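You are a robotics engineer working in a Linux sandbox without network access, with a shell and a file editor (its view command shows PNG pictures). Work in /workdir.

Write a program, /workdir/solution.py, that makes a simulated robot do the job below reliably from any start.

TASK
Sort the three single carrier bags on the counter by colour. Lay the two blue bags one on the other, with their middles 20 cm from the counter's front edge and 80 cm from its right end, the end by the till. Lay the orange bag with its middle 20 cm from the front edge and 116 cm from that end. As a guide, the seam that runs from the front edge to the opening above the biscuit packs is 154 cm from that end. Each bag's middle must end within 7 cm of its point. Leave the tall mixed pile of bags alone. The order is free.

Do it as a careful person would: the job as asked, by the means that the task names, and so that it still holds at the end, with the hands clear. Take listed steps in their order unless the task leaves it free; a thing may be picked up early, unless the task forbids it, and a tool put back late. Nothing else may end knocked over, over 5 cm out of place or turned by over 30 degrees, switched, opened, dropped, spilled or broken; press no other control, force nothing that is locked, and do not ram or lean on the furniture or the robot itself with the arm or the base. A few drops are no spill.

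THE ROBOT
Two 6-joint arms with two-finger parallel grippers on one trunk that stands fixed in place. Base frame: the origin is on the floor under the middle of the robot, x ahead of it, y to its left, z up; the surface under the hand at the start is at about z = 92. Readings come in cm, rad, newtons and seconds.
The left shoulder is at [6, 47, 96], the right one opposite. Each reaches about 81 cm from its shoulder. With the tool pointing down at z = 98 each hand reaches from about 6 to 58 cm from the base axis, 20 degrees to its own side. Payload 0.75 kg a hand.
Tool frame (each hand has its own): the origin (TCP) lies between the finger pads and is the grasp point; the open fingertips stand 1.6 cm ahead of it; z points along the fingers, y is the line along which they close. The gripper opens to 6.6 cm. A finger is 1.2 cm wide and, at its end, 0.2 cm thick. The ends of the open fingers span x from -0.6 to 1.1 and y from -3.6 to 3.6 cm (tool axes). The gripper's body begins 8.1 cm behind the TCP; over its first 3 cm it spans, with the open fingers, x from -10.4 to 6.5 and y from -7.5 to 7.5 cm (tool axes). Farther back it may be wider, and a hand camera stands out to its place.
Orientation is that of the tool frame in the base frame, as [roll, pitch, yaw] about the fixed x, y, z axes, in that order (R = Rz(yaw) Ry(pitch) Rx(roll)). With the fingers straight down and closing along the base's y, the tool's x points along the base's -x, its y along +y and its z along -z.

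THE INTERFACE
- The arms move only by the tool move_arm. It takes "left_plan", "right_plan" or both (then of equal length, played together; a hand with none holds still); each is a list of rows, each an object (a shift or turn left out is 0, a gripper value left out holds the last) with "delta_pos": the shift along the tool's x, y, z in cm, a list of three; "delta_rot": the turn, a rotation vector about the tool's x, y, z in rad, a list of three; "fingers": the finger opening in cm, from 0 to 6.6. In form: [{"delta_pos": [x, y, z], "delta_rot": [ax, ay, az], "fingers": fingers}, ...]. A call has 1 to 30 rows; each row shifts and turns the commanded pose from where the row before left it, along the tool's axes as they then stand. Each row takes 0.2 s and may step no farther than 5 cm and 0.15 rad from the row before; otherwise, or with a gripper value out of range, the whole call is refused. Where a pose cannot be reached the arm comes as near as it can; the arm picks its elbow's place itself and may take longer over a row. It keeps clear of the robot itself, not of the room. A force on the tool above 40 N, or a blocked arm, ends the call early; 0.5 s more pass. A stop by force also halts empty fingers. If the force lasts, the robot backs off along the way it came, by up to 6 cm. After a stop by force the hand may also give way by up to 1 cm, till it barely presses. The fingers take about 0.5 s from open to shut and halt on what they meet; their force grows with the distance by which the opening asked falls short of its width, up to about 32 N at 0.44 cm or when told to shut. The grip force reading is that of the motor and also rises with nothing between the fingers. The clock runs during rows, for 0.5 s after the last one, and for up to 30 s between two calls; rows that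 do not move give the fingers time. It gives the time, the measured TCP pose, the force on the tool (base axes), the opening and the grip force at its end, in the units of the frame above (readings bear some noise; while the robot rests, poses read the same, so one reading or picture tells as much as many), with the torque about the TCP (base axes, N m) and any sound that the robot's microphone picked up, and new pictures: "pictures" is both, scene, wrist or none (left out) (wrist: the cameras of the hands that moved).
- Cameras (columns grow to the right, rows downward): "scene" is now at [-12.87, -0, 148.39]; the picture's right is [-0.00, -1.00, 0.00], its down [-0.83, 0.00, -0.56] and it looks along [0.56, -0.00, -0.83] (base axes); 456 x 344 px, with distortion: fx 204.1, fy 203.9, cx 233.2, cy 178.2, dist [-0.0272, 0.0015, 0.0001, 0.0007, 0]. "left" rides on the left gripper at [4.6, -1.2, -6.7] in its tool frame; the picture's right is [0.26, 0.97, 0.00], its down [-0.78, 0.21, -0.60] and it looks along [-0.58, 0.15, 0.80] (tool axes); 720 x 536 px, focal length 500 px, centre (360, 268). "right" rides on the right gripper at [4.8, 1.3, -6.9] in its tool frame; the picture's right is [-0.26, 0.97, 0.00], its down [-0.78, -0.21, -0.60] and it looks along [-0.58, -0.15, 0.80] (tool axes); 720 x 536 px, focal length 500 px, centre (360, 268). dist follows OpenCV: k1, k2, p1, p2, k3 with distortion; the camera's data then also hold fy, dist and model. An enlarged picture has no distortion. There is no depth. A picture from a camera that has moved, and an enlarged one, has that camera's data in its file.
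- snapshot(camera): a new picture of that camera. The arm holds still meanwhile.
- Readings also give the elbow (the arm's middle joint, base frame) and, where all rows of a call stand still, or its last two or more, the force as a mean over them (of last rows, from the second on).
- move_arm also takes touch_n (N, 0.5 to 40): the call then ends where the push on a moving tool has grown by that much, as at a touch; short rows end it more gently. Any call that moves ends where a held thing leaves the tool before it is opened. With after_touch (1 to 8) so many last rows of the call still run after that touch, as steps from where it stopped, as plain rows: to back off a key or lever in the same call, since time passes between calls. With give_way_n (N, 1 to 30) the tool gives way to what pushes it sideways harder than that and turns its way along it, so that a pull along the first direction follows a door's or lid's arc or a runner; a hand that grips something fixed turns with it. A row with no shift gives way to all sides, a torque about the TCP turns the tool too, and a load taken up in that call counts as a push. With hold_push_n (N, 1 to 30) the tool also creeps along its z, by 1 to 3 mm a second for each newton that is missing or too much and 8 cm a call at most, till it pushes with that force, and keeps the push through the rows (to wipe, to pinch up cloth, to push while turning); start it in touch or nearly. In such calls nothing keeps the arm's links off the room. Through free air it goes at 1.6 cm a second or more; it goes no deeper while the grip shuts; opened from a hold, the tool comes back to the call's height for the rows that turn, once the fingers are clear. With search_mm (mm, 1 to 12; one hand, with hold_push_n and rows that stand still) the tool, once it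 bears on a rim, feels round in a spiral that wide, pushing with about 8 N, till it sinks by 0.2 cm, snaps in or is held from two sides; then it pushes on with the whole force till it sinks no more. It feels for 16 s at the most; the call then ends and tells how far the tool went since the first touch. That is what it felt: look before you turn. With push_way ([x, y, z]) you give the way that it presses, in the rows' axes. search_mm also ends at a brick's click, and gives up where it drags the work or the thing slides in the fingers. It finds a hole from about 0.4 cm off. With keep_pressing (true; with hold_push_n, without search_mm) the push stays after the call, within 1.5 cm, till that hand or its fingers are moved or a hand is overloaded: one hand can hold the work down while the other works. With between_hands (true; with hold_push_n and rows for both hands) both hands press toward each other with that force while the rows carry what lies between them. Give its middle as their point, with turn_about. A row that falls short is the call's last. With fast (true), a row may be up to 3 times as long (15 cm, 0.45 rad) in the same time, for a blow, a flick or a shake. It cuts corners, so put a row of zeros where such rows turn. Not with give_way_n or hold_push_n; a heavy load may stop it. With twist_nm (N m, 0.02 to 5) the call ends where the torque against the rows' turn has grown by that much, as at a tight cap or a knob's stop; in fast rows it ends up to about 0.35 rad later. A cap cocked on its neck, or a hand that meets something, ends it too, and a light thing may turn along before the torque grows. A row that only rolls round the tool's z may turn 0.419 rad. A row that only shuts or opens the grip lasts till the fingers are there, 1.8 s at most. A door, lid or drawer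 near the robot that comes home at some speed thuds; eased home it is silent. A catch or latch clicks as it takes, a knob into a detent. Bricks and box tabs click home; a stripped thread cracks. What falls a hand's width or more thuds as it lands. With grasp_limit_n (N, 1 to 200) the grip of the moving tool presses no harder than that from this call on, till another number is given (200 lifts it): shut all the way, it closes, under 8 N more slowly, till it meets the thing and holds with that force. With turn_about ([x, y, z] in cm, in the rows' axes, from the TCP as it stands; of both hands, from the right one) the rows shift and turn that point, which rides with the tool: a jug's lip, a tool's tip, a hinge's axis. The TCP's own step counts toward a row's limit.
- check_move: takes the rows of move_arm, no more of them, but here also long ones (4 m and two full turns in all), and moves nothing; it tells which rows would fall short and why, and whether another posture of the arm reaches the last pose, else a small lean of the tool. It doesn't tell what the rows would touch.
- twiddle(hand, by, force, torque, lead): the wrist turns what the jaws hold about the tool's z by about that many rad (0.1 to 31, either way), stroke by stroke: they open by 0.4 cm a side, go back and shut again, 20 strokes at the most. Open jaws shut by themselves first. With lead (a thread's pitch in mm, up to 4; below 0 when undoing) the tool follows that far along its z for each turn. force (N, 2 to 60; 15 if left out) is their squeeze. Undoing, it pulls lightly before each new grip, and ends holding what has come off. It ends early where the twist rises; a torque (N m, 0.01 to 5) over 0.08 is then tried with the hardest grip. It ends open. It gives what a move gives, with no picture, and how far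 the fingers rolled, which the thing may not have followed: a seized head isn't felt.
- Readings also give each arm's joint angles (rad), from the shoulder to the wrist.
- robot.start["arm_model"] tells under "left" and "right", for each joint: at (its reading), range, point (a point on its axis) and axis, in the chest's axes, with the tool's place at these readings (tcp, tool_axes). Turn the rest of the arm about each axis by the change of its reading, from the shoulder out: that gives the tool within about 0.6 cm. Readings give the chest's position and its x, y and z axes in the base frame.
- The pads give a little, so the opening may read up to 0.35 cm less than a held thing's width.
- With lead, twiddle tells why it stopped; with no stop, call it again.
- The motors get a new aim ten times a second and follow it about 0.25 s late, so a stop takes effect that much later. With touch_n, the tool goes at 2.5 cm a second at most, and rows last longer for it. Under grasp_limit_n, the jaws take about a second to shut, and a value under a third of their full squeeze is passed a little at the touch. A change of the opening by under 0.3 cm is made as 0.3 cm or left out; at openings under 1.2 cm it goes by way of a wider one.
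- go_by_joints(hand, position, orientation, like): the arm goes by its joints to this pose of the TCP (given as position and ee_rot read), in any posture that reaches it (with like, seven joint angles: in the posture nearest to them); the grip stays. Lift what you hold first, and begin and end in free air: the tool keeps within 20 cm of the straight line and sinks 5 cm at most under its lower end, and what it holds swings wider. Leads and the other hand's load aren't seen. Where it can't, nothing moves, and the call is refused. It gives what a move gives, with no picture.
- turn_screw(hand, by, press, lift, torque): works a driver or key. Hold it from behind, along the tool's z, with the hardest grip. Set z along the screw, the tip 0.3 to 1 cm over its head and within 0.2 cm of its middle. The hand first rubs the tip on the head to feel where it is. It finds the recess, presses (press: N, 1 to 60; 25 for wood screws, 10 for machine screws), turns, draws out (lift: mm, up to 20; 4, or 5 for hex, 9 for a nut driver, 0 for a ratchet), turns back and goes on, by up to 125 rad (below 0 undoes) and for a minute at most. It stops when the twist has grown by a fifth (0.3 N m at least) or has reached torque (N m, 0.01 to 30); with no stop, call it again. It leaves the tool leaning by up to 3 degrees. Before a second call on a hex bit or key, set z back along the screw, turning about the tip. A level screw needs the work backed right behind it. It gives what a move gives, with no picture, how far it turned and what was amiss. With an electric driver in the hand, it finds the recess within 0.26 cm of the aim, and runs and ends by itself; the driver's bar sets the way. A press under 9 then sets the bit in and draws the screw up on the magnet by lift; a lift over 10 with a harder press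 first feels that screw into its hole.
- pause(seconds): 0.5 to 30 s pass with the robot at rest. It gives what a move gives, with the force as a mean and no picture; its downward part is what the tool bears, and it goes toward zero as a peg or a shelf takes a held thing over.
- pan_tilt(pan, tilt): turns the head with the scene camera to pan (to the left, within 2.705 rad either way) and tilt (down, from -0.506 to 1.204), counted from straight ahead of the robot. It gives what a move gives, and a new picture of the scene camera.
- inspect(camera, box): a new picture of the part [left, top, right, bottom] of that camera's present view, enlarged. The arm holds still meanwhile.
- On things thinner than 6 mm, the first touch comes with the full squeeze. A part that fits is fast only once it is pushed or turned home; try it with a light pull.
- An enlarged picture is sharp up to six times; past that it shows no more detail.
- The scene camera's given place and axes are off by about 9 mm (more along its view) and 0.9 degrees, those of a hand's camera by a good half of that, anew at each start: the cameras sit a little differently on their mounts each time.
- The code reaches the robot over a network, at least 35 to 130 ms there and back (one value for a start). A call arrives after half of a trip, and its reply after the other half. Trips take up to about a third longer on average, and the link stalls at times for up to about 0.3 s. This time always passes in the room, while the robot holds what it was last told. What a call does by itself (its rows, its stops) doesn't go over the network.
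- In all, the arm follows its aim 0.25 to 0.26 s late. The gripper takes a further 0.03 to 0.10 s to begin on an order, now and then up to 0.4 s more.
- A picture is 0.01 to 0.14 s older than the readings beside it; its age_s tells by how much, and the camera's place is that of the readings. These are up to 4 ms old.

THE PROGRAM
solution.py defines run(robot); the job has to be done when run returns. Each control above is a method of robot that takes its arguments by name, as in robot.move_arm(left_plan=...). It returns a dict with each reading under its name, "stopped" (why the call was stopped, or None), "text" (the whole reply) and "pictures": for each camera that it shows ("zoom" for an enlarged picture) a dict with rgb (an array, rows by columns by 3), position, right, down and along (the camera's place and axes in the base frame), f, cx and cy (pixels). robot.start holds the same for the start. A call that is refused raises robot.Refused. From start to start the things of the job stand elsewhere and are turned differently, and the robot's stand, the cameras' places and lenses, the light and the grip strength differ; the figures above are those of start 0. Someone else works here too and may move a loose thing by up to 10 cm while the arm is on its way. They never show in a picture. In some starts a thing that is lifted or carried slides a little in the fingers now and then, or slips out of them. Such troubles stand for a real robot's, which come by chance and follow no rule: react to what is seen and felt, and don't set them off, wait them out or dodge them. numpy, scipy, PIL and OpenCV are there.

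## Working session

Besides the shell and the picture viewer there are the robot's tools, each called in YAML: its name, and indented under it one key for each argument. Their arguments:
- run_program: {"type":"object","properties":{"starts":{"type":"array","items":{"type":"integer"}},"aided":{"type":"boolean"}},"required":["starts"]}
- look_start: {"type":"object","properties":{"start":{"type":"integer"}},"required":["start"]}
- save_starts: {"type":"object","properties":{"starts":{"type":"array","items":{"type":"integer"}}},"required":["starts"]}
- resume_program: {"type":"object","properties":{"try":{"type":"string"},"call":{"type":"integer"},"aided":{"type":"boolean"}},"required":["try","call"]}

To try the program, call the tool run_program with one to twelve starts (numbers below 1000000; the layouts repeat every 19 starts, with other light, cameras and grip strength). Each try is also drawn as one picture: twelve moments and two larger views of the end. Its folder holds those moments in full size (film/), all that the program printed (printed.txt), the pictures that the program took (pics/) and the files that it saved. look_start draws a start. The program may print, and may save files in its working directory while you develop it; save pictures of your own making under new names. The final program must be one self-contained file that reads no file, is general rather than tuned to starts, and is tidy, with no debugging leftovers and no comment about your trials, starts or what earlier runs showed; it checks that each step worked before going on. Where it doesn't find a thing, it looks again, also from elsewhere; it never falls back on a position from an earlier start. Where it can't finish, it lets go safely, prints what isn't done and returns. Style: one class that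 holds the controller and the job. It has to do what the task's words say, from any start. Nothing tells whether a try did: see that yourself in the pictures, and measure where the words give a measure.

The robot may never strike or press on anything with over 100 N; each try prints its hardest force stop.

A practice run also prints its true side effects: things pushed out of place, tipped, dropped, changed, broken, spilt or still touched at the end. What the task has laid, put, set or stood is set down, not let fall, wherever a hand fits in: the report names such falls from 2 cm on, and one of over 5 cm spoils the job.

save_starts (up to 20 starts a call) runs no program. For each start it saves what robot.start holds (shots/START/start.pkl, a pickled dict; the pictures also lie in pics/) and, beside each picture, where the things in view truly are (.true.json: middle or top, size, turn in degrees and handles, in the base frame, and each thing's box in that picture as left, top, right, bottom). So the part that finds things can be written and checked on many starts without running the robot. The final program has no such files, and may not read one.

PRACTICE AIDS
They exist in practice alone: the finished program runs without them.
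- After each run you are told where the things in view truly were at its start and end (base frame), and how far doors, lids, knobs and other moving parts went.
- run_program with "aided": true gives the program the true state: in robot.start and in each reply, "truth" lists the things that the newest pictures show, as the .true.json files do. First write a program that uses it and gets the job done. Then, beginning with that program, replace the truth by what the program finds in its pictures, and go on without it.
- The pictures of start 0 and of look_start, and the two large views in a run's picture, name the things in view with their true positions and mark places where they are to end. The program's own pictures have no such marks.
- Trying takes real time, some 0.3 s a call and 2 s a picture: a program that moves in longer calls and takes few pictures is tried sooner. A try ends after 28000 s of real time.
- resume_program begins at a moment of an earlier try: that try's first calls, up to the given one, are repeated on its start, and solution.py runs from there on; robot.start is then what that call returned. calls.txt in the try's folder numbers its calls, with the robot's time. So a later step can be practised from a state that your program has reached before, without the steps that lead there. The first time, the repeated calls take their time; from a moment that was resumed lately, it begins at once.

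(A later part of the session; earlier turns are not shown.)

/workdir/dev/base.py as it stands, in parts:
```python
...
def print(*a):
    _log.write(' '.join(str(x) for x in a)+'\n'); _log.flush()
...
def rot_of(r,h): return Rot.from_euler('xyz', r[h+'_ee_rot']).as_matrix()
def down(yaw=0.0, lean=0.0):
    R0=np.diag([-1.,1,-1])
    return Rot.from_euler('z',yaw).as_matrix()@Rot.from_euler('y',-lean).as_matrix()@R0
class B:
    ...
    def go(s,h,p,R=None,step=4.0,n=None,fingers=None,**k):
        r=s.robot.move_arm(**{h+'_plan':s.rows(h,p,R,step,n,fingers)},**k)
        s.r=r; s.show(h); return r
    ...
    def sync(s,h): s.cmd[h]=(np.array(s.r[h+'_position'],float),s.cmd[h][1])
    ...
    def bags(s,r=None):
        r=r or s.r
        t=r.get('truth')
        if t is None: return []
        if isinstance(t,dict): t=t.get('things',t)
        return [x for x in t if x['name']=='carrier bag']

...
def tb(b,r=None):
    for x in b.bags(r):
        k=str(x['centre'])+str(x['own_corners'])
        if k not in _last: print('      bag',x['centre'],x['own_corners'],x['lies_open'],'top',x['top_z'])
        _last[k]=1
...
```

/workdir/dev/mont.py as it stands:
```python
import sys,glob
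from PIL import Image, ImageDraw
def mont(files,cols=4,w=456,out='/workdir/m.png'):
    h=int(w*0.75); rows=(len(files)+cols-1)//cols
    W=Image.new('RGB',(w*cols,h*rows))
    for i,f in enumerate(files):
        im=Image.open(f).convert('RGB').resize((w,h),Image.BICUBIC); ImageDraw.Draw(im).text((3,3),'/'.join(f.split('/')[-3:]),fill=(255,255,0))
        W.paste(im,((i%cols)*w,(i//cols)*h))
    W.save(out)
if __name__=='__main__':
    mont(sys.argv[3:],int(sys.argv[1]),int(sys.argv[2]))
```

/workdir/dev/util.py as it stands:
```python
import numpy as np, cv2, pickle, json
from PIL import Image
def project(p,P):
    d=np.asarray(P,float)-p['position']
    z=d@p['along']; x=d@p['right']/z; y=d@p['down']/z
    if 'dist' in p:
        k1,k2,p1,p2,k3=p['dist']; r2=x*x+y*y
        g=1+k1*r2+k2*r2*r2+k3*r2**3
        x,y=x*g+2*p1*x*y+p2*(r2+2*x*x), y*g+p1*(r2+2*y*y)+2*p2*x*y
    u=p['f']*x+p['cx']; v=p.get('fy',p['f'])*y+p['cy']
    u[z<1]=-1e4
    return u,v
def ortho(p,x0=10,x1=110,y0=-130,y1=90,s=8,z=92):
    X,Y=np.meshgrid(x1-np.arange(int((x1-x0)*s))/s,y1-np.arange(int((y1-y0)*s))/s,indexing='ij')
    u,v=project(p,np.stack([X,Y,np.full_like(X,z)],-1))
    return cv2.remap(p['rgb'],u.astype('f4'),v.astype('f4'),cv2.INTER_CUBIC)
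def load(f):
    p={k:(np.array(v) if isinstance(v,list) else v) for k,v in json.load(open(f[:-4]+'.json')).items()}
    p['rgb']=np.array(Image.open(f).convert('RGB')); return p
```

View /workdir/m.png

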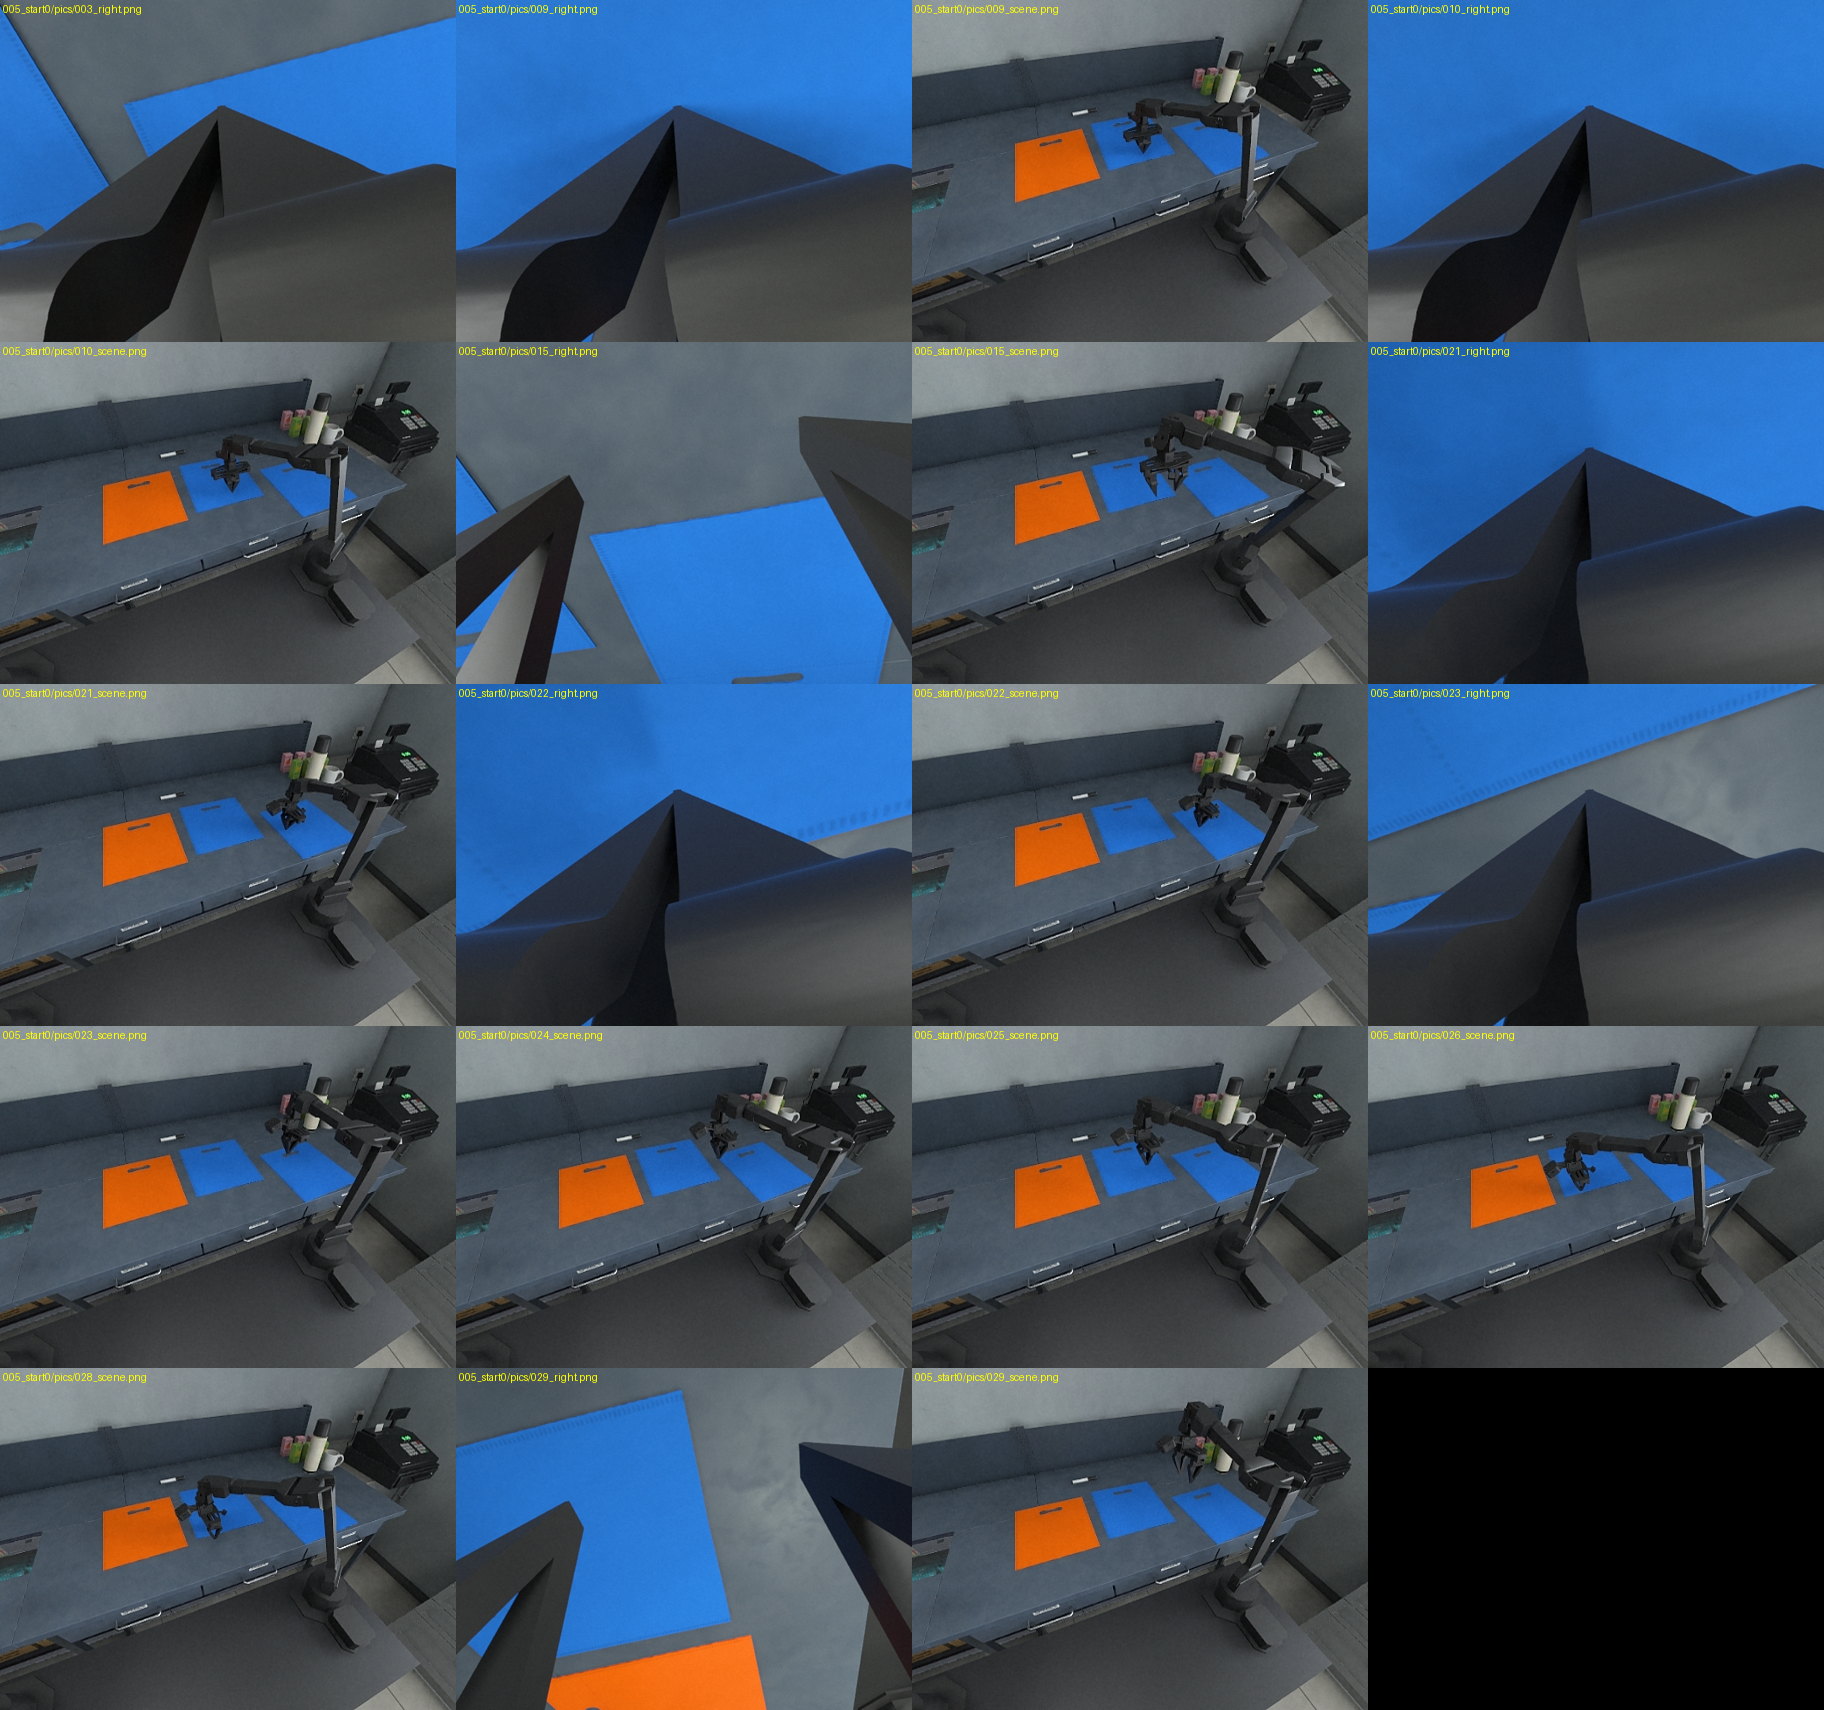

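```bash
cd /workdir; cat dev/base.py > solution.py; cat >> solution.py <<'EOF'
def near(b,xy):
    r=b.robot.pause(seconds=0.5)
    return r
def trial(b,h,xy,R,op,push,nrows=4,ramp=False,lim=None):
    sh=b.show; b.show=lambda h:None
    b.go(h,[xy[0],xy[1],99],R,fingers=op)
    b.go(h,[xy[0],xy[1],96.5],n=3)
    b.go(h,[xy[0],xy[1],92],n=9,touch_n=5); b.sync(h); z0=b.r[h+'_position'][2]
    b.go(h,b.cmd[h][0],n=5,hold_push_n=push); b.sync(h); f0=b.r[h+'_contact_force'][2]; z1=b.r[h+'_position'][2]
    t0=[x['centre'] for x in b.bags()]
    if ramp:
        rows=[{'fingers':float(v)} for v in np.linspace(op,0,12)[1:]]+[{'fingers':0}]*2
        b.r=b.robot.move_arm(**{h+'_plan':rows},hold_push_n=push)
    else: b.go(h,b.cmd[h][0],n=nrows,fingers=0,hold_push_n=push)
    b.sync(h); f1=b.r[h+'_contact_force'][2]; o1=b.r[h+'_opening']
    p=b.cmd[h][0].copy()
    b.go(h,p+[0,0,6],n=4); o2=b.r[h+'_opening'];st=b.r['stopped']; z2=b.r[h+'_position'][2]; b.sync(h)
    t1=[x['centre'] for x in b.bags()]
    b.go(h,p+[0,0,0.3],n=4)
    b.go(h,b.cmd[h][0],n=2,fingers=6.6,hold_push_n=3); b.sync(h)
    b.go(h,p+[0,0,7],n=3); b.sync(h)
    t2=[(x['top_z'],x['lies_open']) for x in b.bags()]
    d=[(np.array(a)-c).round(1).tolist() for a,c in zip(t1,t0) if np.linalg.norm(np.array(a)-c)>0.15]
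    print(h,xy,'op',op,'push',push,'ramp',ramp,'| z',z0,z1,'F',f0,f1,'open',o1,o2,'z2',z2,(st or '')[30:60],d,t2)
    b.show=sh
def run(robot):
    b=B(robot)
    b.go('left',[25,45,115],down(0))
    robot.pan_tilt(pan=-0.4,tilt=0.85)
    T=sorted([x['centre'] for x in b.bags(robot.start)],key=lambda c:c[1]); o=np.array(T[0][:2])-[43,-64]
    h='right'
    for xy,yaw,op,push,ramp in [([46,-22],0,6.6,6,False),([46,-36],0,6.6,10,False),([54,-29],0,6.6,15,False),
        ([30,-54],np.pi/2,6.6,6,False),([41,-54],np.pi/2,6.6,10,False),([50,-55],np.pi/2,6.6,15,False),
        ([30,-72],np.pi/2,6.6,10,True),([41,-72],np.pi/2,5,15,False),([48,-70],0,6.6,3,False)]:
        trial(b,h,(xy+o).tolist(),down(yaw),op,push,ramp=ramp)
EOF
```

```text
(no output)
```

run_program:
  starts: [0,4]
  aided: true

```text
start 0: the program ran to its end; ended at 159 s after 83 calls; force stops 0; side effects: none; picture: runs/006_start0/film.png
truly, at the start (base frame, cm): carrier bag middle [58.0, 6.0, 92.1], its own corners [[39.4, 20.7, 92.1], [39.4, -8.8, 92.1], [73.4, -8.8, 92.1], [73.4, 20.7, 92.1]], 100% lying open; packing counter top [64.0, -32.5, 92.0], turned -90.0 degrees; carrier bag middle [60.0, -29.0, 92.1], its own corners [[41.1, -14.6, 92.1], [41.6, -44.1, 92.1], [75.6, -43.5, 92.1], [75.1, -14.0, 92.1]], 100% lying open; carrier bag middle [43.0, -64.0, 92.1], its own corners [[24.0, -49.8, 92.1], [24.8, -79.3, 92.1], [58.8, -78.3, 92.1], [58.0, -48.8, 92.1]], 100% lying open; spares drawer middle [34.2, 14.0, 82.8], slid to 0.0 (shut 0.0, open 25.0); stationery drawer middle [34.2, -31.5, 82.8], slid to 0.0 (shut 0.0, open 25.0)
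truly, at the end (base frame, cm): carrier bag middle [58.0, 6.0, 92.1], its own corners [[39.4, 20.7, 92.1], [39.4, -8.8, 92.1], [73.4, -8.8, 92.1], [73.4, 20.7, 92.1]], 100% lying open; packing counter top [64.0, -32.5, 92.0], turned -90.0 degrees; carrier bag middle [60.3, -28.3, 92.1], its own corners [[41.5, -13.8, 92.1], [41.8, -43.2, 92.1], [75.8, -42.8, 92.1], [75.4, -13.3, 92.1]], 100% lying open; carrier bag middle [38.3, -64.9, 92.2], its own corners [[25.2, -47.0, 93.7], [18.7, -74.0, 92.0], [48.9, -83.1, 92.1], [55.7, -54.9, 92.1]], 100% lying open; cleaning drawer middle [34.2, -77.0, 82.8], slid to 0.0 (shut 0.0, open 25.0); vacuum flask middle [70.0, -88.0, 104.6], turned -70.0 degrees; flask cup middle [70.0, -88.0, 115.2], turned -70.0 degrees; drink carton middle [83.0, -86.0, 97.2], turned -87.0 degrees; drink carton middle [81.8, -94.5, 97.2], turned -96.0 degrees; stationery drawer middle [34.2, -31.5, 82.8], slid to 0.0 (shut 0.0, open 25.0)
truly, parts that move: spares drawer slides from 0 (shut) to 250 (open) mm: 0 at the start, 0 to 0 on the way, 0 at the end; stationery drawer slides from 0 (shut) to 250 (open) mm: 0 at the start, 0 to 0 on the way, 0 at the end; cleaning drawer slides from 0 (shut) to 250 (open) mm: 0 at the start, 0 to 0 on the way, 0 at the end

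start 4: the program ran to its end; ended at 160 s after 83 calls; force stops 0; side effects: none; picture: runs/006_start4/film.png
truly, at the start (base frame, cm): carrier bag middle [58.0, -4.0, 92.1], its own corners [[39.4, 10.7, 92.1], [39.4, -18.8, 92.1], [73.4, -18.8, 92.1], [73.4, 10.7, 92.1]], 100% lying open; packing counter top [64.0, -42.5, 92.0], turned -90.0 degrees; carrier bag middle [60.0, -39.0, 92.1], its own corners [[41.1, -24.6, 92.1], [41.6, -54.1, 92.1], [75.6, -53.5, 92.1], [75.1, -24.0, 92.1]], 100% lying open; carrier bag middle [43.0, -74.0, 92.1], its own corners [[24.0, -59.8, 92.1], [24.8, -89.3, 92.1], [58.8, -88.3, 92.1], [58.0, -58.8, 92.1]], 100% lying open; stationery drawer middle [34.2, -41.5, 82.8], slid to 0.0 (shut 0.0, open 25.0)
truly, at the end (base frame, cm): carrier bag middle [58.0, -4.0, 92.1], its own corners [[39.4, 10.7, 92.1], [39.4, -18.8, 92.1], [73.4, -18.8, 92.1], [73.4, 10.7, 92.1]], 100% lying open; packing counter top [64.0, -42.5, 92.0], turned -90.0 degrees; carrier bag middle [62.1, -40.7, 92.1], its own corners [[41.4, -29.3, 92.1], [46.8, -57.5, 92.1], [79.7, -52.6, 92.1], [74.6, -23.6, 92.1]], 100% lying open; carrier bag middle [34.9, -68.2, 92.1], its own corners [[25.2, -47.7, 92.1], [12.8, -73.9, 90.1], [43.1, -87.1, 92.1], [52.5, -61.2, 92.1]], 99% lying open; cleaning drawer middle [34.2, -87.0, 82.8], slid to 0.0 (shut 0.0, open 25.0); vacuum flask middle [70.0, -98.0, 104.6], turned -70.0 degrees; flask cup middle [70.0, -98.0, 115.2], turned -70.0 degrees; drink carton middle [83.0, -96.0, 97.2], turned -87.0 degrees; drink carton middle [81.8, -104.5, 97.2], turned -96.0 degrees; stationery drawer middle [34.2, -41.5, 82.8], slid to 0.0 (shut 0.0, open 25.0)
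truly, parts that move: stationery drawer slides from 0 (shut) to 250 (open) mm: 0 at the start, 0 to 0 on the way, 0 at the end; spares drawer slides from 0 (shut) to 250 (open) mm: 0 at the start, 0 to 0 on the way, 0 at the end; cleaning drawer slides from 0 (shut) to 250 (open) mm: 0 at the start, 0 to 0 on the way, 0 at the end
```

```bash
cd /workdir; for d in $(ls -d runs/* | tail -2); do cut -c1-250 $d/log.txt; done
```

```text
t2.8 left cmd [ 25.  45. 115.] pos [25.2, 45.22, 114.59] rerr [-0.8  0.2 -0.1] F [6.5, -1.4, 3.4] open 6.6 0.0 stop 
right [46.0, -22.0] op 6.6 push 6 ramp False | z 93.77 93.73 F 13.2 9.0 open 0.0 0.0 z2 95.81  the held thing left the tool; [[-0.1, 0.6, 0.0]] [(92.1, 1.0), (92.1, 1.0), (92.1, 1.0)]
right [46.0, -36.0] op 6.6 push 10 ramp False | z 95.5 94.39 F 7.6 21.9 open 0.0 0.0 z2 96.77  [] [(92.1, 1.0), (92.1, 1.0), (92.1, 1.0)]
right [54.0, -29.0] op 6.6 push 15 ramp False | z 97.46 95.03 F 6.8 18.8 open 0.0 0.0 z2 98.29  [[0.2, 0.1, 0.0]] [(92.1, 1.0), (92.1, 1.0), (92.1, 1.0)]
right [30.0, -54.0] op 6.6 push 6 ramp False | z 93.75 93.69 F 19.5 13.5 open 0.4 0.28 z2 98.21  [[-8.2, -1.1, 2.5]] [(92.1, 1.0), (92.1, 1.0), (94.8, 1.0)]
right [41.0, -54.0] op 6.6 push 10 ramp False | z 93.81 93.71 F 21.8 16.5 open 0.26 0.26 z2 97.31  [[3.2, 0.8, 1.3]] [(92.1, 1.0), (92.1, 1.0), (93.6, 1.0)]
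right [50.0, -55.0] op 6.6 push 15 ramp False | z 93.79 93.71 F 21.1 21.1 open 0.0 0.0 z2 96.35  the held thing left the tool; [[2.2, 0.7, 0.0]] [(92.1, 1.0), (92.1, 1.0), (94.0, 1.0)]
right [30.0, -72.0] op 6.6 push 10 ramp True | z 96.89 95.58 F 8.1 16.4 open 0.48 0.0 z2 95.83  the held thing left the tool; [[-1.5, -0.1, 0.0]] [(92.1, 1.0), (92.1, 1.0), (93.8, 1.0)]
right [41.0, -72.0] op 5 push 15 ramp False | z 93.95 93.8 F 22.0 22.8 open 0.28 0.0 z2 96.45  the held thing left the tool; [[-2.2, 0.3, 0.0]] [(92.1, 1.0), (92.1, 1.0), (93.8, 1.0)]
right [48.0, -70.0] op 6.6 push 3 ramp False | z 94.07 93.95 F 10.6 4.5 open 0.0 0.0 z2 98.97  [[-0.7, 2.2, 0.0]] [(92.1, 1.0), (92.1, 1.0), (93.8, 1.0)]
t1.0 left cmd [ 25.  45. 115.] pos [25.33, 45.24, 114.93] rerr [-0.   0.1 -0. ] F [10.1, 1.2, 8.6] open 6.59 0.1 stop 
right [46.0, -32.0] op 6.6 push 6 ramp False | z 93.93 93.8 F 16.0 10.5 open 0.48 0.0 z2 96.26  the held thing left the tool; [[0.2, -1.3, 0.0]] [(92.1, 1.0), (92.1, 1.0), (92.1, 1.0)]
right [46.0, -46.0] op 6.6 push 10 ramp False | z 95.82 94.54 F 5.3 19.5 open 0.0 0.0 z2 97.35  [] [(92.1, 1.0), (92.1, 1.0), (92.1, 1.0)]
right [54.0, -39.0] op 6.6 push 15 ramp False | z 93.88 93.81 F 20.3 19.8 open 0.55 0.0 z2 96.51  the held thing left the tool; [[0.0, -2.0, 0.0]] [(92.1, 1.0), (92.1, 1.0), (92.1, 1.0)]
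right [30.0, -64.0] op 6.6 push 6 ramp False | z 93.82 93.76 F 14.7 11.5 open 0.0 0.0 z2 97.21  the held thing left the tool; [[-1.4, -0.2, 0.0]] [(92.1, 1.0), (92.1, 1.0), (92.1, 1.0)]
right [41.0, -64.0] op 6.6 push 10 ramp False | z 93.86 93.77 F 19.0 15.6 open 0.0 0.0 z2 97.5  [[-1.8, 0.1, 0.0]] [(92.1, 1.0), (92.1, 1.0), (92.1, 1.0)]
right [50.0, -65.0] op 6.6 push 15 ramp False | z 93.9 93.75 F 21.7 19.3 open 0.27 0.25 z2 97.21  [[1.7, 1.4, 0.0], [-1.0, 7.3, 0.7]] [(92.1, 1.0), (92.1, 1.0), (95.2, 1.0)]
right [30.0, -82.0] op 6.6 push 10 ramp True | z 93.94 93.76 F 14.7 16.5 open 0.0 0.0 z2 96.79  [] [(92.1, 1.0), (92.1, 1.0), (95.2, 1.0)]
right [41.0, -82.0] op 5 push 15 ramp False | z 93.93 93.82 F 19.6 18.5 open 0.55 0.0 z2 96.85  the held thing left the tool; [[-3.4, -0.9, -0.1]] [(92.1, 1.0), (92.1, 1.0), (95.0, 0.99)]
right [48.0, -80.0] op 6.6 push 3 ramp False | z 93.8 93.81 F 5.6 13.6 open 0.0 0.0 z2 99.2  [[0.6, -1.9, 0.1]] [(92.1, 1.0), (92.1, 1.0), (95.0, 0.99)]
```

```bash
cd /workdir; cat dev/base.py > solution.py; cat >> solution.py <<'EOF'
def Rx(a): return Rot.from_euler('x',a).as_matrix()
def run(robot):
    b=B(robot); sh=b.show; b.show=lambda h:None
    b.go('left',[25,45,115],down(0))
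    robot.pan_tilt(pan=-0.4,tilt=0.85)
    T=sorted([x['centre'] for x in b.bags(robot.start)],key=lambda c:c[1]); o=np.array(T[0][:2])-[43,-64]
    h='right'
    xy=np.array([50,-29])+o
    for roll in (-8,-4,0,4,8):
        R=down(0)@Rx(np.radians(roll))
        b.go(h,[*xy,98],R,fingers=6.6)
        print('roll',roll)
        for z in ((95,94,93.5,93,92.5,92,91.5,91) if roll==0 else (94,93,92,91)):
            r=b.go(h,[*xy,z],n=3,pictures='wrist' if z==92 else 'none')
            e=np.degrees(Rot.from_matrix(down(0).T@rot_of(r,h)).as_rotvec()).round(1)
            print('  z',z,r[h+'_position'],e,r[h+'_contact_force'],r[h+'_ft_torque'],r['stopped'])
    b.go(h,[*xy,98],down(0),fingers=0)
    print('closed')
    for z in (94,93,92):
        r=b.go(h,[*xy,z],n=3); print('  z',z,r[h+'_position'],r[h+'_contact_force'],r[h+'_ft_torque'],r['stopped'])
    tb(b)
    r=b.go(h,[xy[0]-10,xy[1],92],step=1); print('drag',r[h+'_position'],r[h+'_contact_force']); tb(b)
    b.go(h,[xy[0]-10,xy[1],100]);tb(b)
EOF
python3 - <<'EOF'
import sys; sys.path.insert(0,'/workdir/dev')
from util import *
for i in range(0,19,2):
    s=pickle.load(open(f'/workdir/shots/{i}/start.pkl','rb'))
    for h in ('right',):
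        t=json.load(open(f'/workdir/shots/{i}/pics/000_{h}.true.json'))
        for th in t['things']:
            if th['name']=='carrier bag' and 'box' in th and th['centre'][0]>59:
                u,v=project(s['pictures'][h],np.array(th['own_corners']))
                print(i,h,th['box'],np.round([u.min(),v.min(),u.max(),v.max()]))
EOF
```

```text
0 right [194, 24, 720, 506] [190. -14. 795. 487.]
2 right [11, 163, 536, 506] [ 18. 183. 556. 561.]
4 right [215, 52, 679, 456] [199.  89. 651. 473.]
6 right [150, 130, 567, 465] [152. 148. 566. 483.]
8 right [227, 203, 548, 497] [169. 195. 551. 490.]
10 right [189, 188, 563, 499] [182. 170. 587. 494.]
12 right [584, 364, 655, 463] [ 619.   61. 1184.  465.]
12 right [170, 214, 550, 478] [172. 220. 568. 517.]
14 right [0, 128, 551, 527] [ 23. 116. 585. 542.]
16 right [130, 211, 556, 536] [ 54. 195. 574. 561.]
18 right [167, 95, 594, 439] [133. 140. 553. 479.]
```

run_program:
  starts: [4]
  aided: true

```text
start 4: the program ran to its end; ended at 49 s after 37 calls; force stops 1, the hardest at 40 N; side effects: none; picture: runs/007_start4/film.png
truly, at the start (base frame, cm): carrier bag middle [58.0, -4.0, 92.1], its own corners [[39.4, 10.7, 92.1], [39.4, -18.8, 92.1], [73.4, -18.8, 92.1], [73.4, 10.7, 92.1]], 100% lying open; packing counter top [64.0, -42.5, 92.0], turned -90.0 degrees; carrier bag middle [60.0, -39.0, 92.1], its own corners [[41.1, -24.6, 92.1], [41.6, -54.1, 92.1], [75.6, -53.5, 92.1], [75.1, -24.0, 92.1]], 100% lying open; carrier bag middle [43.0, -74.0, 92.1], its own corners [[24.0, -59.8, 92.1], [24.8, -89.3, 92.1], [58.8, -88.3, 92.1], [58.0, -58.8, 92.1]], 100% lying open; stationery drawer middle [34.2, -41.5, 82.8], slid to 0.0 (shut 0.0, open 25.0)
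truly, at the end (base frame, cm): carrier bag middle [58.0, -4.0, 92.1], its own corners [[39.4, 10.7, 92.1], [39.4, -18.8, 92.1], [73.4, -18.8, 92.1], [73.4, 10.7, 92.1]], 100% lying open; packing counter top [64.0, -42.5, 92.0], turned -90.0 degrees; carrier bag middle [60.7, -39.0, 92.1], its own corners [[41.8, -24.6, 92.1], [42.5, -54.1, 92.1], [76.5, -53.4, 92.1], [75.8, -23.9, 92.1]], 100% lying open; carrier bag middle [43.0, -74.0, 92.1], its own corners [[24.0, -59.8, 92.1], [24.8, -89.3, 92.1], [58.8, -88.3, 92.1], [58.0, -58.8, 92.1]], 100% lying open; stationery drawer middle [34.2, -41.5, 82.8], slid to 0.0 (shut 0.0, open 25.0)
truly, parts that move: stationery drawer slides from 0 (shut) to 250 (open) mm: 0 at the start, 0 to 0 on the way, 0 at the end; spares drawer slides from 0 (shut) to 250 (open) mm: 0 at the start, 0 to 0 on the way, 0 at the end
```

```bash
cd /workdir; d=$(ls -d runs/* | tail -1); cut -c1-200 $d/log.txt; python3 dev/mont.py 3 480 $(ls $d/pics/*right.png | tail -n +2)
```

```text
roll -8
  z 94 [50.08, -39.0, 94.44] [-8.  -0.1  0. ] [3.4, -0.3, 5.4] [-0.13, 0.37, 0.04] None
  z 93 [50.3, -39.01, 94.21] [-8.  -1.2  0.1] [10.2, 1.6, 19.0] [-0.71, 0.62, -0.02] None
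  z 92 [50.55, -39.02, 94.21] [-8.1 -2.5  0.1] [9.8, 1.5, 28.7] [-1.04, 0.71, -0.07] None
  z 91 [50.8, -38.99, 94.29] [-8.3 -3.8  0.1] [-5.5, -1.0, 0.7] [-0.08, -0.23, -0.06] stopped in row 3 (right hand): the force on the tool passed its limit at 40 N (the readings are from after the sto
roll -4
  z 94 [50.57, -39.02, 97.77] [-4.4 -4.1  0.5] [6.6, 1.6, 5.1] [-0.07, 0.44, 0.0] None
  z 93 [50.7, -39.01, 96.99] [-4.5 -4.6  0.6] [2.5, -0.1, 5.8] [-0.11, 0.41, 0.01] None
  z 92 [50.77, -39.01, 95.92] [-4.4 -4.6  0.6] [1.6, -0.4, 5.8] [-0.14, 0.44, 0.03] None
  z 91 [50.91, -38.98, 95.06] [-4.4 -4.6  0.6] [1.7, 0.4, 6.6] [-0.19, 0.45, 0.0] None
roll 0
  z 95 [50.55, -38.96, 98.5] [-0.3 -3.8  0.3] [9.0, 1.8, 5.3] [0.0, 0.42, 0.03] None
  z 94 [50.69, -38.94, 97.93] [-0.4 -4.5  0.2] [2.8, 0.3, 6.4] [0.02, 0.38, 0.02] None
  z 93.5 [50.64, -38.96, 97.49] [-0.4 -4.5  0.2] [2.1, 1.2, 6.4] [-0.03, 0.42, -0.04] None
  z 93 [50.71, -38.96, 96.95] [-0.4 -4.5  0.2] [3.1, 0.2, 6.4] [0.02, 0.39, -0.01] None
  z 92.5 [50.76, -38.95, 96.48] [-0.5 -4.6  0.2] [1.6, 0.4, 6.5] [-0.04, 0.44, 0.01] None
  z 92 [50.74, -38.95, 95.94] [-0.4 -4.6  0.2] [2.6, 0.1, 6.5] [0.04, 0.47, 0.01] None
  z 91.5 [50.87, -38.93, 95.43] [-0.5 -4.6  0.2] [2.5, -0.1, 6.5] [-0.01, 0.44, -0.03] None
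  z 91 [50.78, -38.92, 94.86] [-0.4 -4.4  0.2] [3.3, 0.4, 6.3] [-0.04, 0.43, 0.04] None
roll 4
  z 94 [50.61, -38.78, 97.65] [ 3.6 -4.2  0.3] [6.0, 1.2, 6.1] [0.01, 0.4, -0.01] None
  z 93 [50.67, -38.82, 97.01] [ 3.5 -4.6  0.2] [2.3, 1.4, 6.3] [0.01, 0.45, -0.01] None
  z 92 [50.74, -38.84, 96.02] [ 3.5 -4.7  0.2] [2.2, 1.0, 5.9] [0.03, 0.42, -0.01] None
  z 91 [50.85, -38.83, 94.98] [ 3.5 -4.6  0.2] [2.2, 2.2, 5.8] [0.01, 0.42, -0.01] None
roll 8
  z 94 [50.7, -39.0, 97.67] [ 7.6 -4.   0.5] [6.6, 1.4, 5.1] [-0.04, 0.41, -0.05] None
  z 93 [50.79, -38.99, 97.01] [ 7.5 -4.4  0.7] [2.3, 0.0, 5.8] [0.0, 0.45, -0.05] None
  z 92 [50.83, -38.97, 95.97] [ 7.5 -4.4  0.7] [2.8, 0.4, 5.9] [-0.02, 0.42, -0.02] None
  z 91 [50.92, -38.93, 94.96] [ 7.5 -4.4  0.6] [3.4, 0.7, 6.2] [-0.07, 0.47, -0.05] None
closed
  z 94 [50.65, -38.9, 97.87] [4.1, 2.0, 6.7] [-0.14, 0.41, 0.01] None
  z 93 [50.71, -38.9, 96.93] [3.0, 0.6, 5.2] [-0.11, 0.46, 0.05] None
  z 92 [50.88, -38.85, 96.02] [2.6, 1.3, 6.1] [-0.14, 0.38, 0.04] None
      bag [58.0, -4.0, 92.1] [[39.4, 10.7, 92.1], [39.4, -18.8, 92.1], [73.4, -18.8, 92.1], [73.4, 10.7, 92.1]] 1.0 top 92.1
      bag [60.7, -39.0, 92.1] [[41.8, -24.6, 92.1], [42.5, -54.1, 92.1], [76.5, -53.4, 92.1], [75.8, -23.9, 92.1]] 1.0 top 92.1
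      bag [43.0, -74.0, 92.1] [[24.0, -59.8, 92.1], [24.8, -89.3, 92.1], [58.8, -88.3, 92.1], [58.0, -58.8, 92.1]] 1.0 top 92.1
drag [40.89, -38.96, 94.17] [14.6, 3.1, 0.6]
```

View /workdir/m.png

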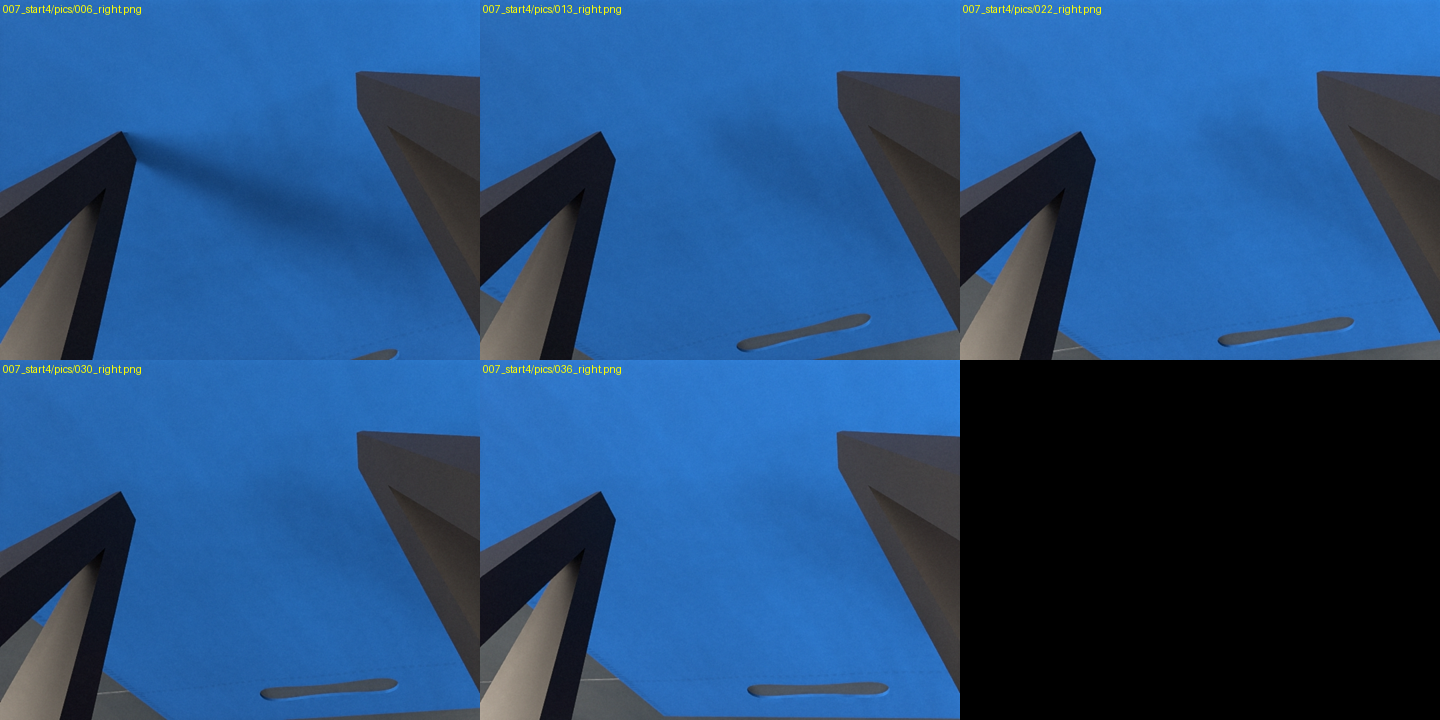

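```bash
cd /workdir; cat dev/base.py > solution.py; cat >> solution.py <<'EOF'
def Rx(a): return Rot.from_euler('x',a).as_matrix()
def run(robot):
    b=B(robot); sh=b.show; b.show=lambda h:None
    b.go('left',[25,45,115],down(0))
    robot.pan_tilt(pan=-0.4,tilt=0.85)
    T=sorted([x['centre'] for x in b.bags(robot.start)],key=lambda c:c[1]); o=np.array(T[0][:2])-[43,-64]
    h='right'
    def st(tag,R0):
        r=b.r
        e=np.degrees(Rot.from_matrix(R0.T@rot_of(r,h)).as_rotvec()).round(1)
        print('  ',tag,'z',r[h+'_position'][2],e,'Fz',r[h+'_contact_force'][2],'T',(R0.T@r[h+'_ft_torque']).round(2)[:2],'op',r[h+'_opening'],r[h+'_finger_force'],(r['stopped'] or '')[30:60])
    for xy,yaw in (([52,-29],0),([41,-58],np.pi/2)):
      xy=np.array(xy)+o
      for roll in (-6,-3,0,3,6):
        R0=down(yaw); R=R0@Rx(np.radians(roll))
        b.go(h,[*xy,98],R,fingers=6.6)
        print('roll',roll)
        for z in (94.5,93,92.3):
            r=b.go(h,[*xy,z],n=3); st(z,R0)
        t0=[x['centre'] for x in b.bags()]
        b.go(h,[*xy,z],n=3,fingers=0); st('shut',R0)
        t1=[x['centre'] for x in b.bags()]
        r=b.go(h,[*xy,97],n=3); st('lift',R0)
        print('   moved',[(np.array(a)-c).round(1).tolist() for a,c in zip(t1,t0) if np.linalg.norm(np.array(a)-c)>0.15])
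        if r['stopped']: b.cmd[h]=(np.array(r[h+'_position']),rot_of(r,h))
        elif r[h+'_opening']>0.1:
            b.go(h,[*xy,93],n=3); b.go(h,[*xy,93],n=3,fingers=6.6)
        b.go(h,[*xy,98],n=3)
        print('   top',[x['top_z'] for x in b.bags()])
EOF
```

```text
(no output)
```

run_program:
  starts: [4]
  aided: true

```text
start 4: the program ran to its end; ended at 110 s after 76 calls; force stops 0; side effects: none; picture: runs/008_start4/film.png
truly, at the start (base frame, cm): carrier bag middle [58.0, -4.0, 92.1], its own corners [[39.4, 10.7, 92.1], [39.4, -18.8, 92.1], [73.4, -18.8, 92.1], [73.4, 10.7, 92.1]], 100% lying open; packing counter top [64.0, -42.5, 92.0], turned -90.0 degrees; carrier bag middle [60.0, -39.0, 92.1], its own corners [[41.1, -24.6, 92.1], [41.6, -54.1, 92.1], [75.6, -53.5, 92.1], [75.1, -24.0, 92.1]], 100% lying open; carrier bag middle [43.0, -74.0, 92.1], its own corners [[24.0, -59.8, 92.1], [24.8, -89.3, 92.1], [58.8, -88.3, 92.1], [58.0, -58.8, 92.1]], 100% lying open; stationery drawer middle [34.2, -41.5, 82.8], slid to 0.0 (shut 0.0, open 25.0)
truly, at the end (base frame, cm): carrier bag middle [57.3, -1.0, 92.1], its own corners [[38.0, 12.7, 92.1], [39.5, -16.7, 92.1], [73.4, -14.7, 92.1], [71.9, 14.5, 92.1]], 100% lying open; packing counter top [64.0, -42.5, 92.0], turned -90.0 degrees; carrier bag middle [60.7, -37.8, 92.2], its own corners [[43.9, -21.8, 92.1], [41.7, -49.1, 92.4], [73.3, -54.4, 92.1], [77.3, -25.5, 92.1]], 100% lying open; carrier bag middle [48.4, -74.6, 92.1], its own corners [[33.3, -56.5, 92.1], [27.3, -85.4, 92.1], [60.7, -91.8, 92.1], [66.2, -63.4, 92.1]], 100% lying open; cleaning drawer middle [34.2, -87.0, 82.8], slid to 0.0 (shut 0.0, open 25.0); stationery drawer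 middle [34.2, -41.5, 82.8], slid to 0.0 (shut 0.0, open 25.0); vacuum flask middle [70.0, -98.0, 104.6], turned -70.0 degrees
truly, parts that move: stationery drawer slides from 0 (shut) to 250 (open) mm: 0 at the start, 0 to 0 on the way, 0 at the end; cleaning drawer slides from 0 (shut) to 250 (open) mm: 0 at the start, 0 to 0 on the way, 0 at the end
```

```bash
cd /workdir; d=$(ls -d runs/* | tail -1); cut -c1-200 $d/log.txt
```

```text
roll -6
   94.5 z 94.97 [-6.  -0.2  0.4] Fz 5.7 T [0.14 0.39] op 6.59 0.0 
   93 z 94.08 [-6.1 -0.9  0.4] Fz 17.7 T [0.58 0.61] op 6.58 0.0 
   92.3 z 94.09 [-6.2 -1.9  0.5] Fz 23.5 T [0.75 0.67] op 6.58 0.1 
   shut z 93.81 [-6.1 -1.9  0.1] Fz 17.8 T [0.05 0.54] op 0.0 21.2 
   lift z 95.86 [-5.8  1.3 -0.1] Fz -7.0 T [-0.17 -0.37] op 0.0 21.3 
   moved [[0.5, 2.1, 0.0]]
   top [92.1, 92.1, 92.1]
roll -3
   94.5 z 94.89 [-3.3 -0.2  0.3] Fz 5.5 T [0.06 0.37] op 6.59 0.1 
   93 z 93.89 [-3.3 -0.8  0.4] Fz 16.9 T [0.46 0.62] op 6.59 0.1 
   92.3 z 93.9 [-3.3 -1.7  0.3] Fz 20.9 T [0.66 0.65] op 6.59 0.0 
   shut z 93.78 [-3.1 -1.6  0.2] Fz 15.4 T [0.03 0.41] op 0.0 21.1 
   lift z 95.97 [-2.8  1.2  0.1] Fz -7.3 T [-0.03 -0.37] op 0.0 21.3 
   moved [[0.3, 0.9, 0.0], [0.3, 2.9, 0.0]]
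   top [92.1, 92.1, 92.1]
roll 0
   94.5 z 94.84 [-0.3 -0.2 -0.1] Fz 7.2 T [-0.05  0.43] op 6.59 0.0 
   93 z 93.81 [-0.4 -0.8 -0.1] Fz 16.1 T [-0.25  0.51] op 6.58 0.0 
   92.3 z 93.78 [-0.6 -1.6 -0.1] Fz 19.7 T [-0.29  0.57] op 6.58 0.0 
   shut z 93.78 [-0.5 -1.9  0. ] Fz 18.5 T [0.2  0.47] op 0.62 6.0 
   lift z 96.04 [ 0.1  1.  -0.1] Fz -6.9 T [-0.19 -0.43] op 0.27 27.4 
   moved [[-1.0, 2.1, 0.0], [-3.7, 0.7, 0.8]]
   top [92.1, 94.3, 92.1]
roll 3
   94.5 z 95.01 [ 2.8 -0.3 -0. ] Fz 6.1 T [-0.02  0.43] op 6.59 0.0 
   93 z 93.97 [ 2.7 -0.8 -0.1] Fz 16.1 T [-0.33  0.45] op 6.57 0.0 
   92.3 z 93.97 [ 2.5 -1.8 -0.1] Fz 21.4 T [-0.38  0.48] op 6.57 0.0 
   shut z 93.82 [ 2.5 -1.8  0. ] Fz 12.9 T [-0.11 -0.33] op 0.25 27.3 
   lift z 95.85 [3.1 1.3 0.2] Fz -5.8 T [-0.01 -0.4 ] op 0.25 27.1 
   moved [[-2.2, -1.6, 0.6]]
   top [92.1, 94.7, 92.1]
roll 6
   94.5 z 94.94 [ 5.8 -0.2  0.2] Fz 6.8 T [0.01 0.43] op 6.59 0.1 
   93 z 94.1 [ 5.5 -1.2  0.1] Fz 19.0 T [-0.43  0.49] op 6.55 0.1 
   92.3 z 94.09 [ 5.4 -1.9 -0.1] Fz 22.7 T [-0.48  0.56] op 6.55 0.1 
   shut z 93.72 [ 5.5 -1.8 -0. ] Fz 21.8 T [0.01 0.57] op 0.0 18.2 
   lift z 95.94 [ 6.3  1.  -0. ] Fz -7.3 T [-0.03 -0.39] op 0.0 18.8 
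   moved [[0.0, -2.4, 0.0]]
   top [92.1, 94.0, 92.1]
roll -6
   94.5 z 94.95 [-5.6 -0.4 -0.1] Fz 7.7 T [-0.38 -0.14] op 6.59 0.0 
   93 z 94.02 [-4.7  0.1 -0.1] Fz 17.3 T [ 0.06 -0.13] op 6.55 0.0 
   92.3 z 93.94 [-3.9  0.6 -0.1] Fz 24.0 T [ 0.31 -0.17] op 6.52 0.0 
   shut z 93.78 [-3.8  0.7 -0.2] Fz 15.3 T [0.47 0.13] op 0.0 21.3 
   lift z 95.69 [-7.3 -1.2 -0.2] Fz -7.6 T [0.31 0.26] op 0.0 21.0 
   moved [[-2.8, 0.1, 0.0]]
   top [92.1, 94.0, 92.1]
roll -3
   94.5 z 94.6 [-3.  -0.6 -0.1] Fz 5.4 T [-0.35 -0.13] op 6.59 0.1 
   93 z 93.84 [-1.8  0.  -0.2] Fz 18.3 T [ 0.11 -0.09] op 6.55 0.0 
   92.3 z 93.75 [-1.   0.5 -0.2] Fz 23.8 T [ 0.14 -0.16] op 6.55 0.1 
   shut z 93.74 [-0.8  0.7  0. ] Fz 21.6 T [-0.09  0.09] op 0.22 4.9 
   lift z 95.79 [-3.8 -1.1  0.1] Fz -1.8 T [0.04 0.1 ] op 0.06 0.1  the held thing left the tool;
   moved [[-0.8, 0.4, 0.0]]
   top [92.1, 94.0, 92.1]
roll 0
   94.5 z 95.0 [0.4 0.4 0.1] Fz 5.5 T [-0.42 -0.14] op 6.59 0.1 
   93 z 93.84 [0.8 0.7 0.1] Fz 14.9 T [-0.79 -0.31] op 6.59 0.0 
   92.3 z 93.86 [1.6 1.2 0.1] Fz 22.7 T [-1.07 -0.33] op 6.59 0.0 
   shut z 93.74 [2.  1.2 0.2] Fz 20.4 T [-0.39 -0.18] op 0.0 19.2 
   lift z 95.8 [-1.  -0.7  0.2] Fz -7.5 T [0.28 0.26] op 0.0 19.4 
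   moved [[3.0, -0.5, 0.0]]
   top [92.1, 94.0, 92.1]
roll 3
   94.5 z 95.19 [3.5 0.7 0.2] Fz 6.5 T [-0.39 -0.15] op 6.59 0.0 
   93 z 94.02 [3.8 0.9 0.2] Fz 13.5 T [-0.78 -0.25] op 6.59 0.1 
   92.3 z 94.02 [4.5 1.4 0.2] Fz 22.9 T [-1.08 -0.34] op 6.59 0.1 
   shut z 93.76 [ 4.5  1.2 -0. ] Fz 14.5 T [-0.37 -0.14] op 0.0 19.6 
   lift z 95.98 [ 1.6 -0.8 -0.2] Fz -8.1 T [0.31 0.23] op 0.0 20.3 
   moved [[3.0, -0.5, 0.0]]
   top [92.1, 94.0, 92.1]
roll 6
   94.5 z 95.19 [ 6.6  0.6 -0. ] Fz 6.2 T [-0.39 -0.15] op 6.59 0.1 
   93 z 94.18 [ 7.3  1.  -0.1] Fz 18.9 T [-0.95 -0.25] op 6.59 0.1 
   92.3 z 94.21 [ 8.1  1.5 -0. ] Fz 27.3 T [-1.18 -0.27] op 6.59 0.1 
   shut z 93.73 [7.8 1.2 0.1] Fz 19.2 T [-0.42 -0.12] op 0.0 18.5 
   lift z 95.89 [ 5.  -0.9 -0.2] Fz -9.1 T [0.37 0.16] op 0.0 18.6 
   moved [[3.0, -0.4, 0.0]]
   top [92.1, 94.0, 92.1]
```

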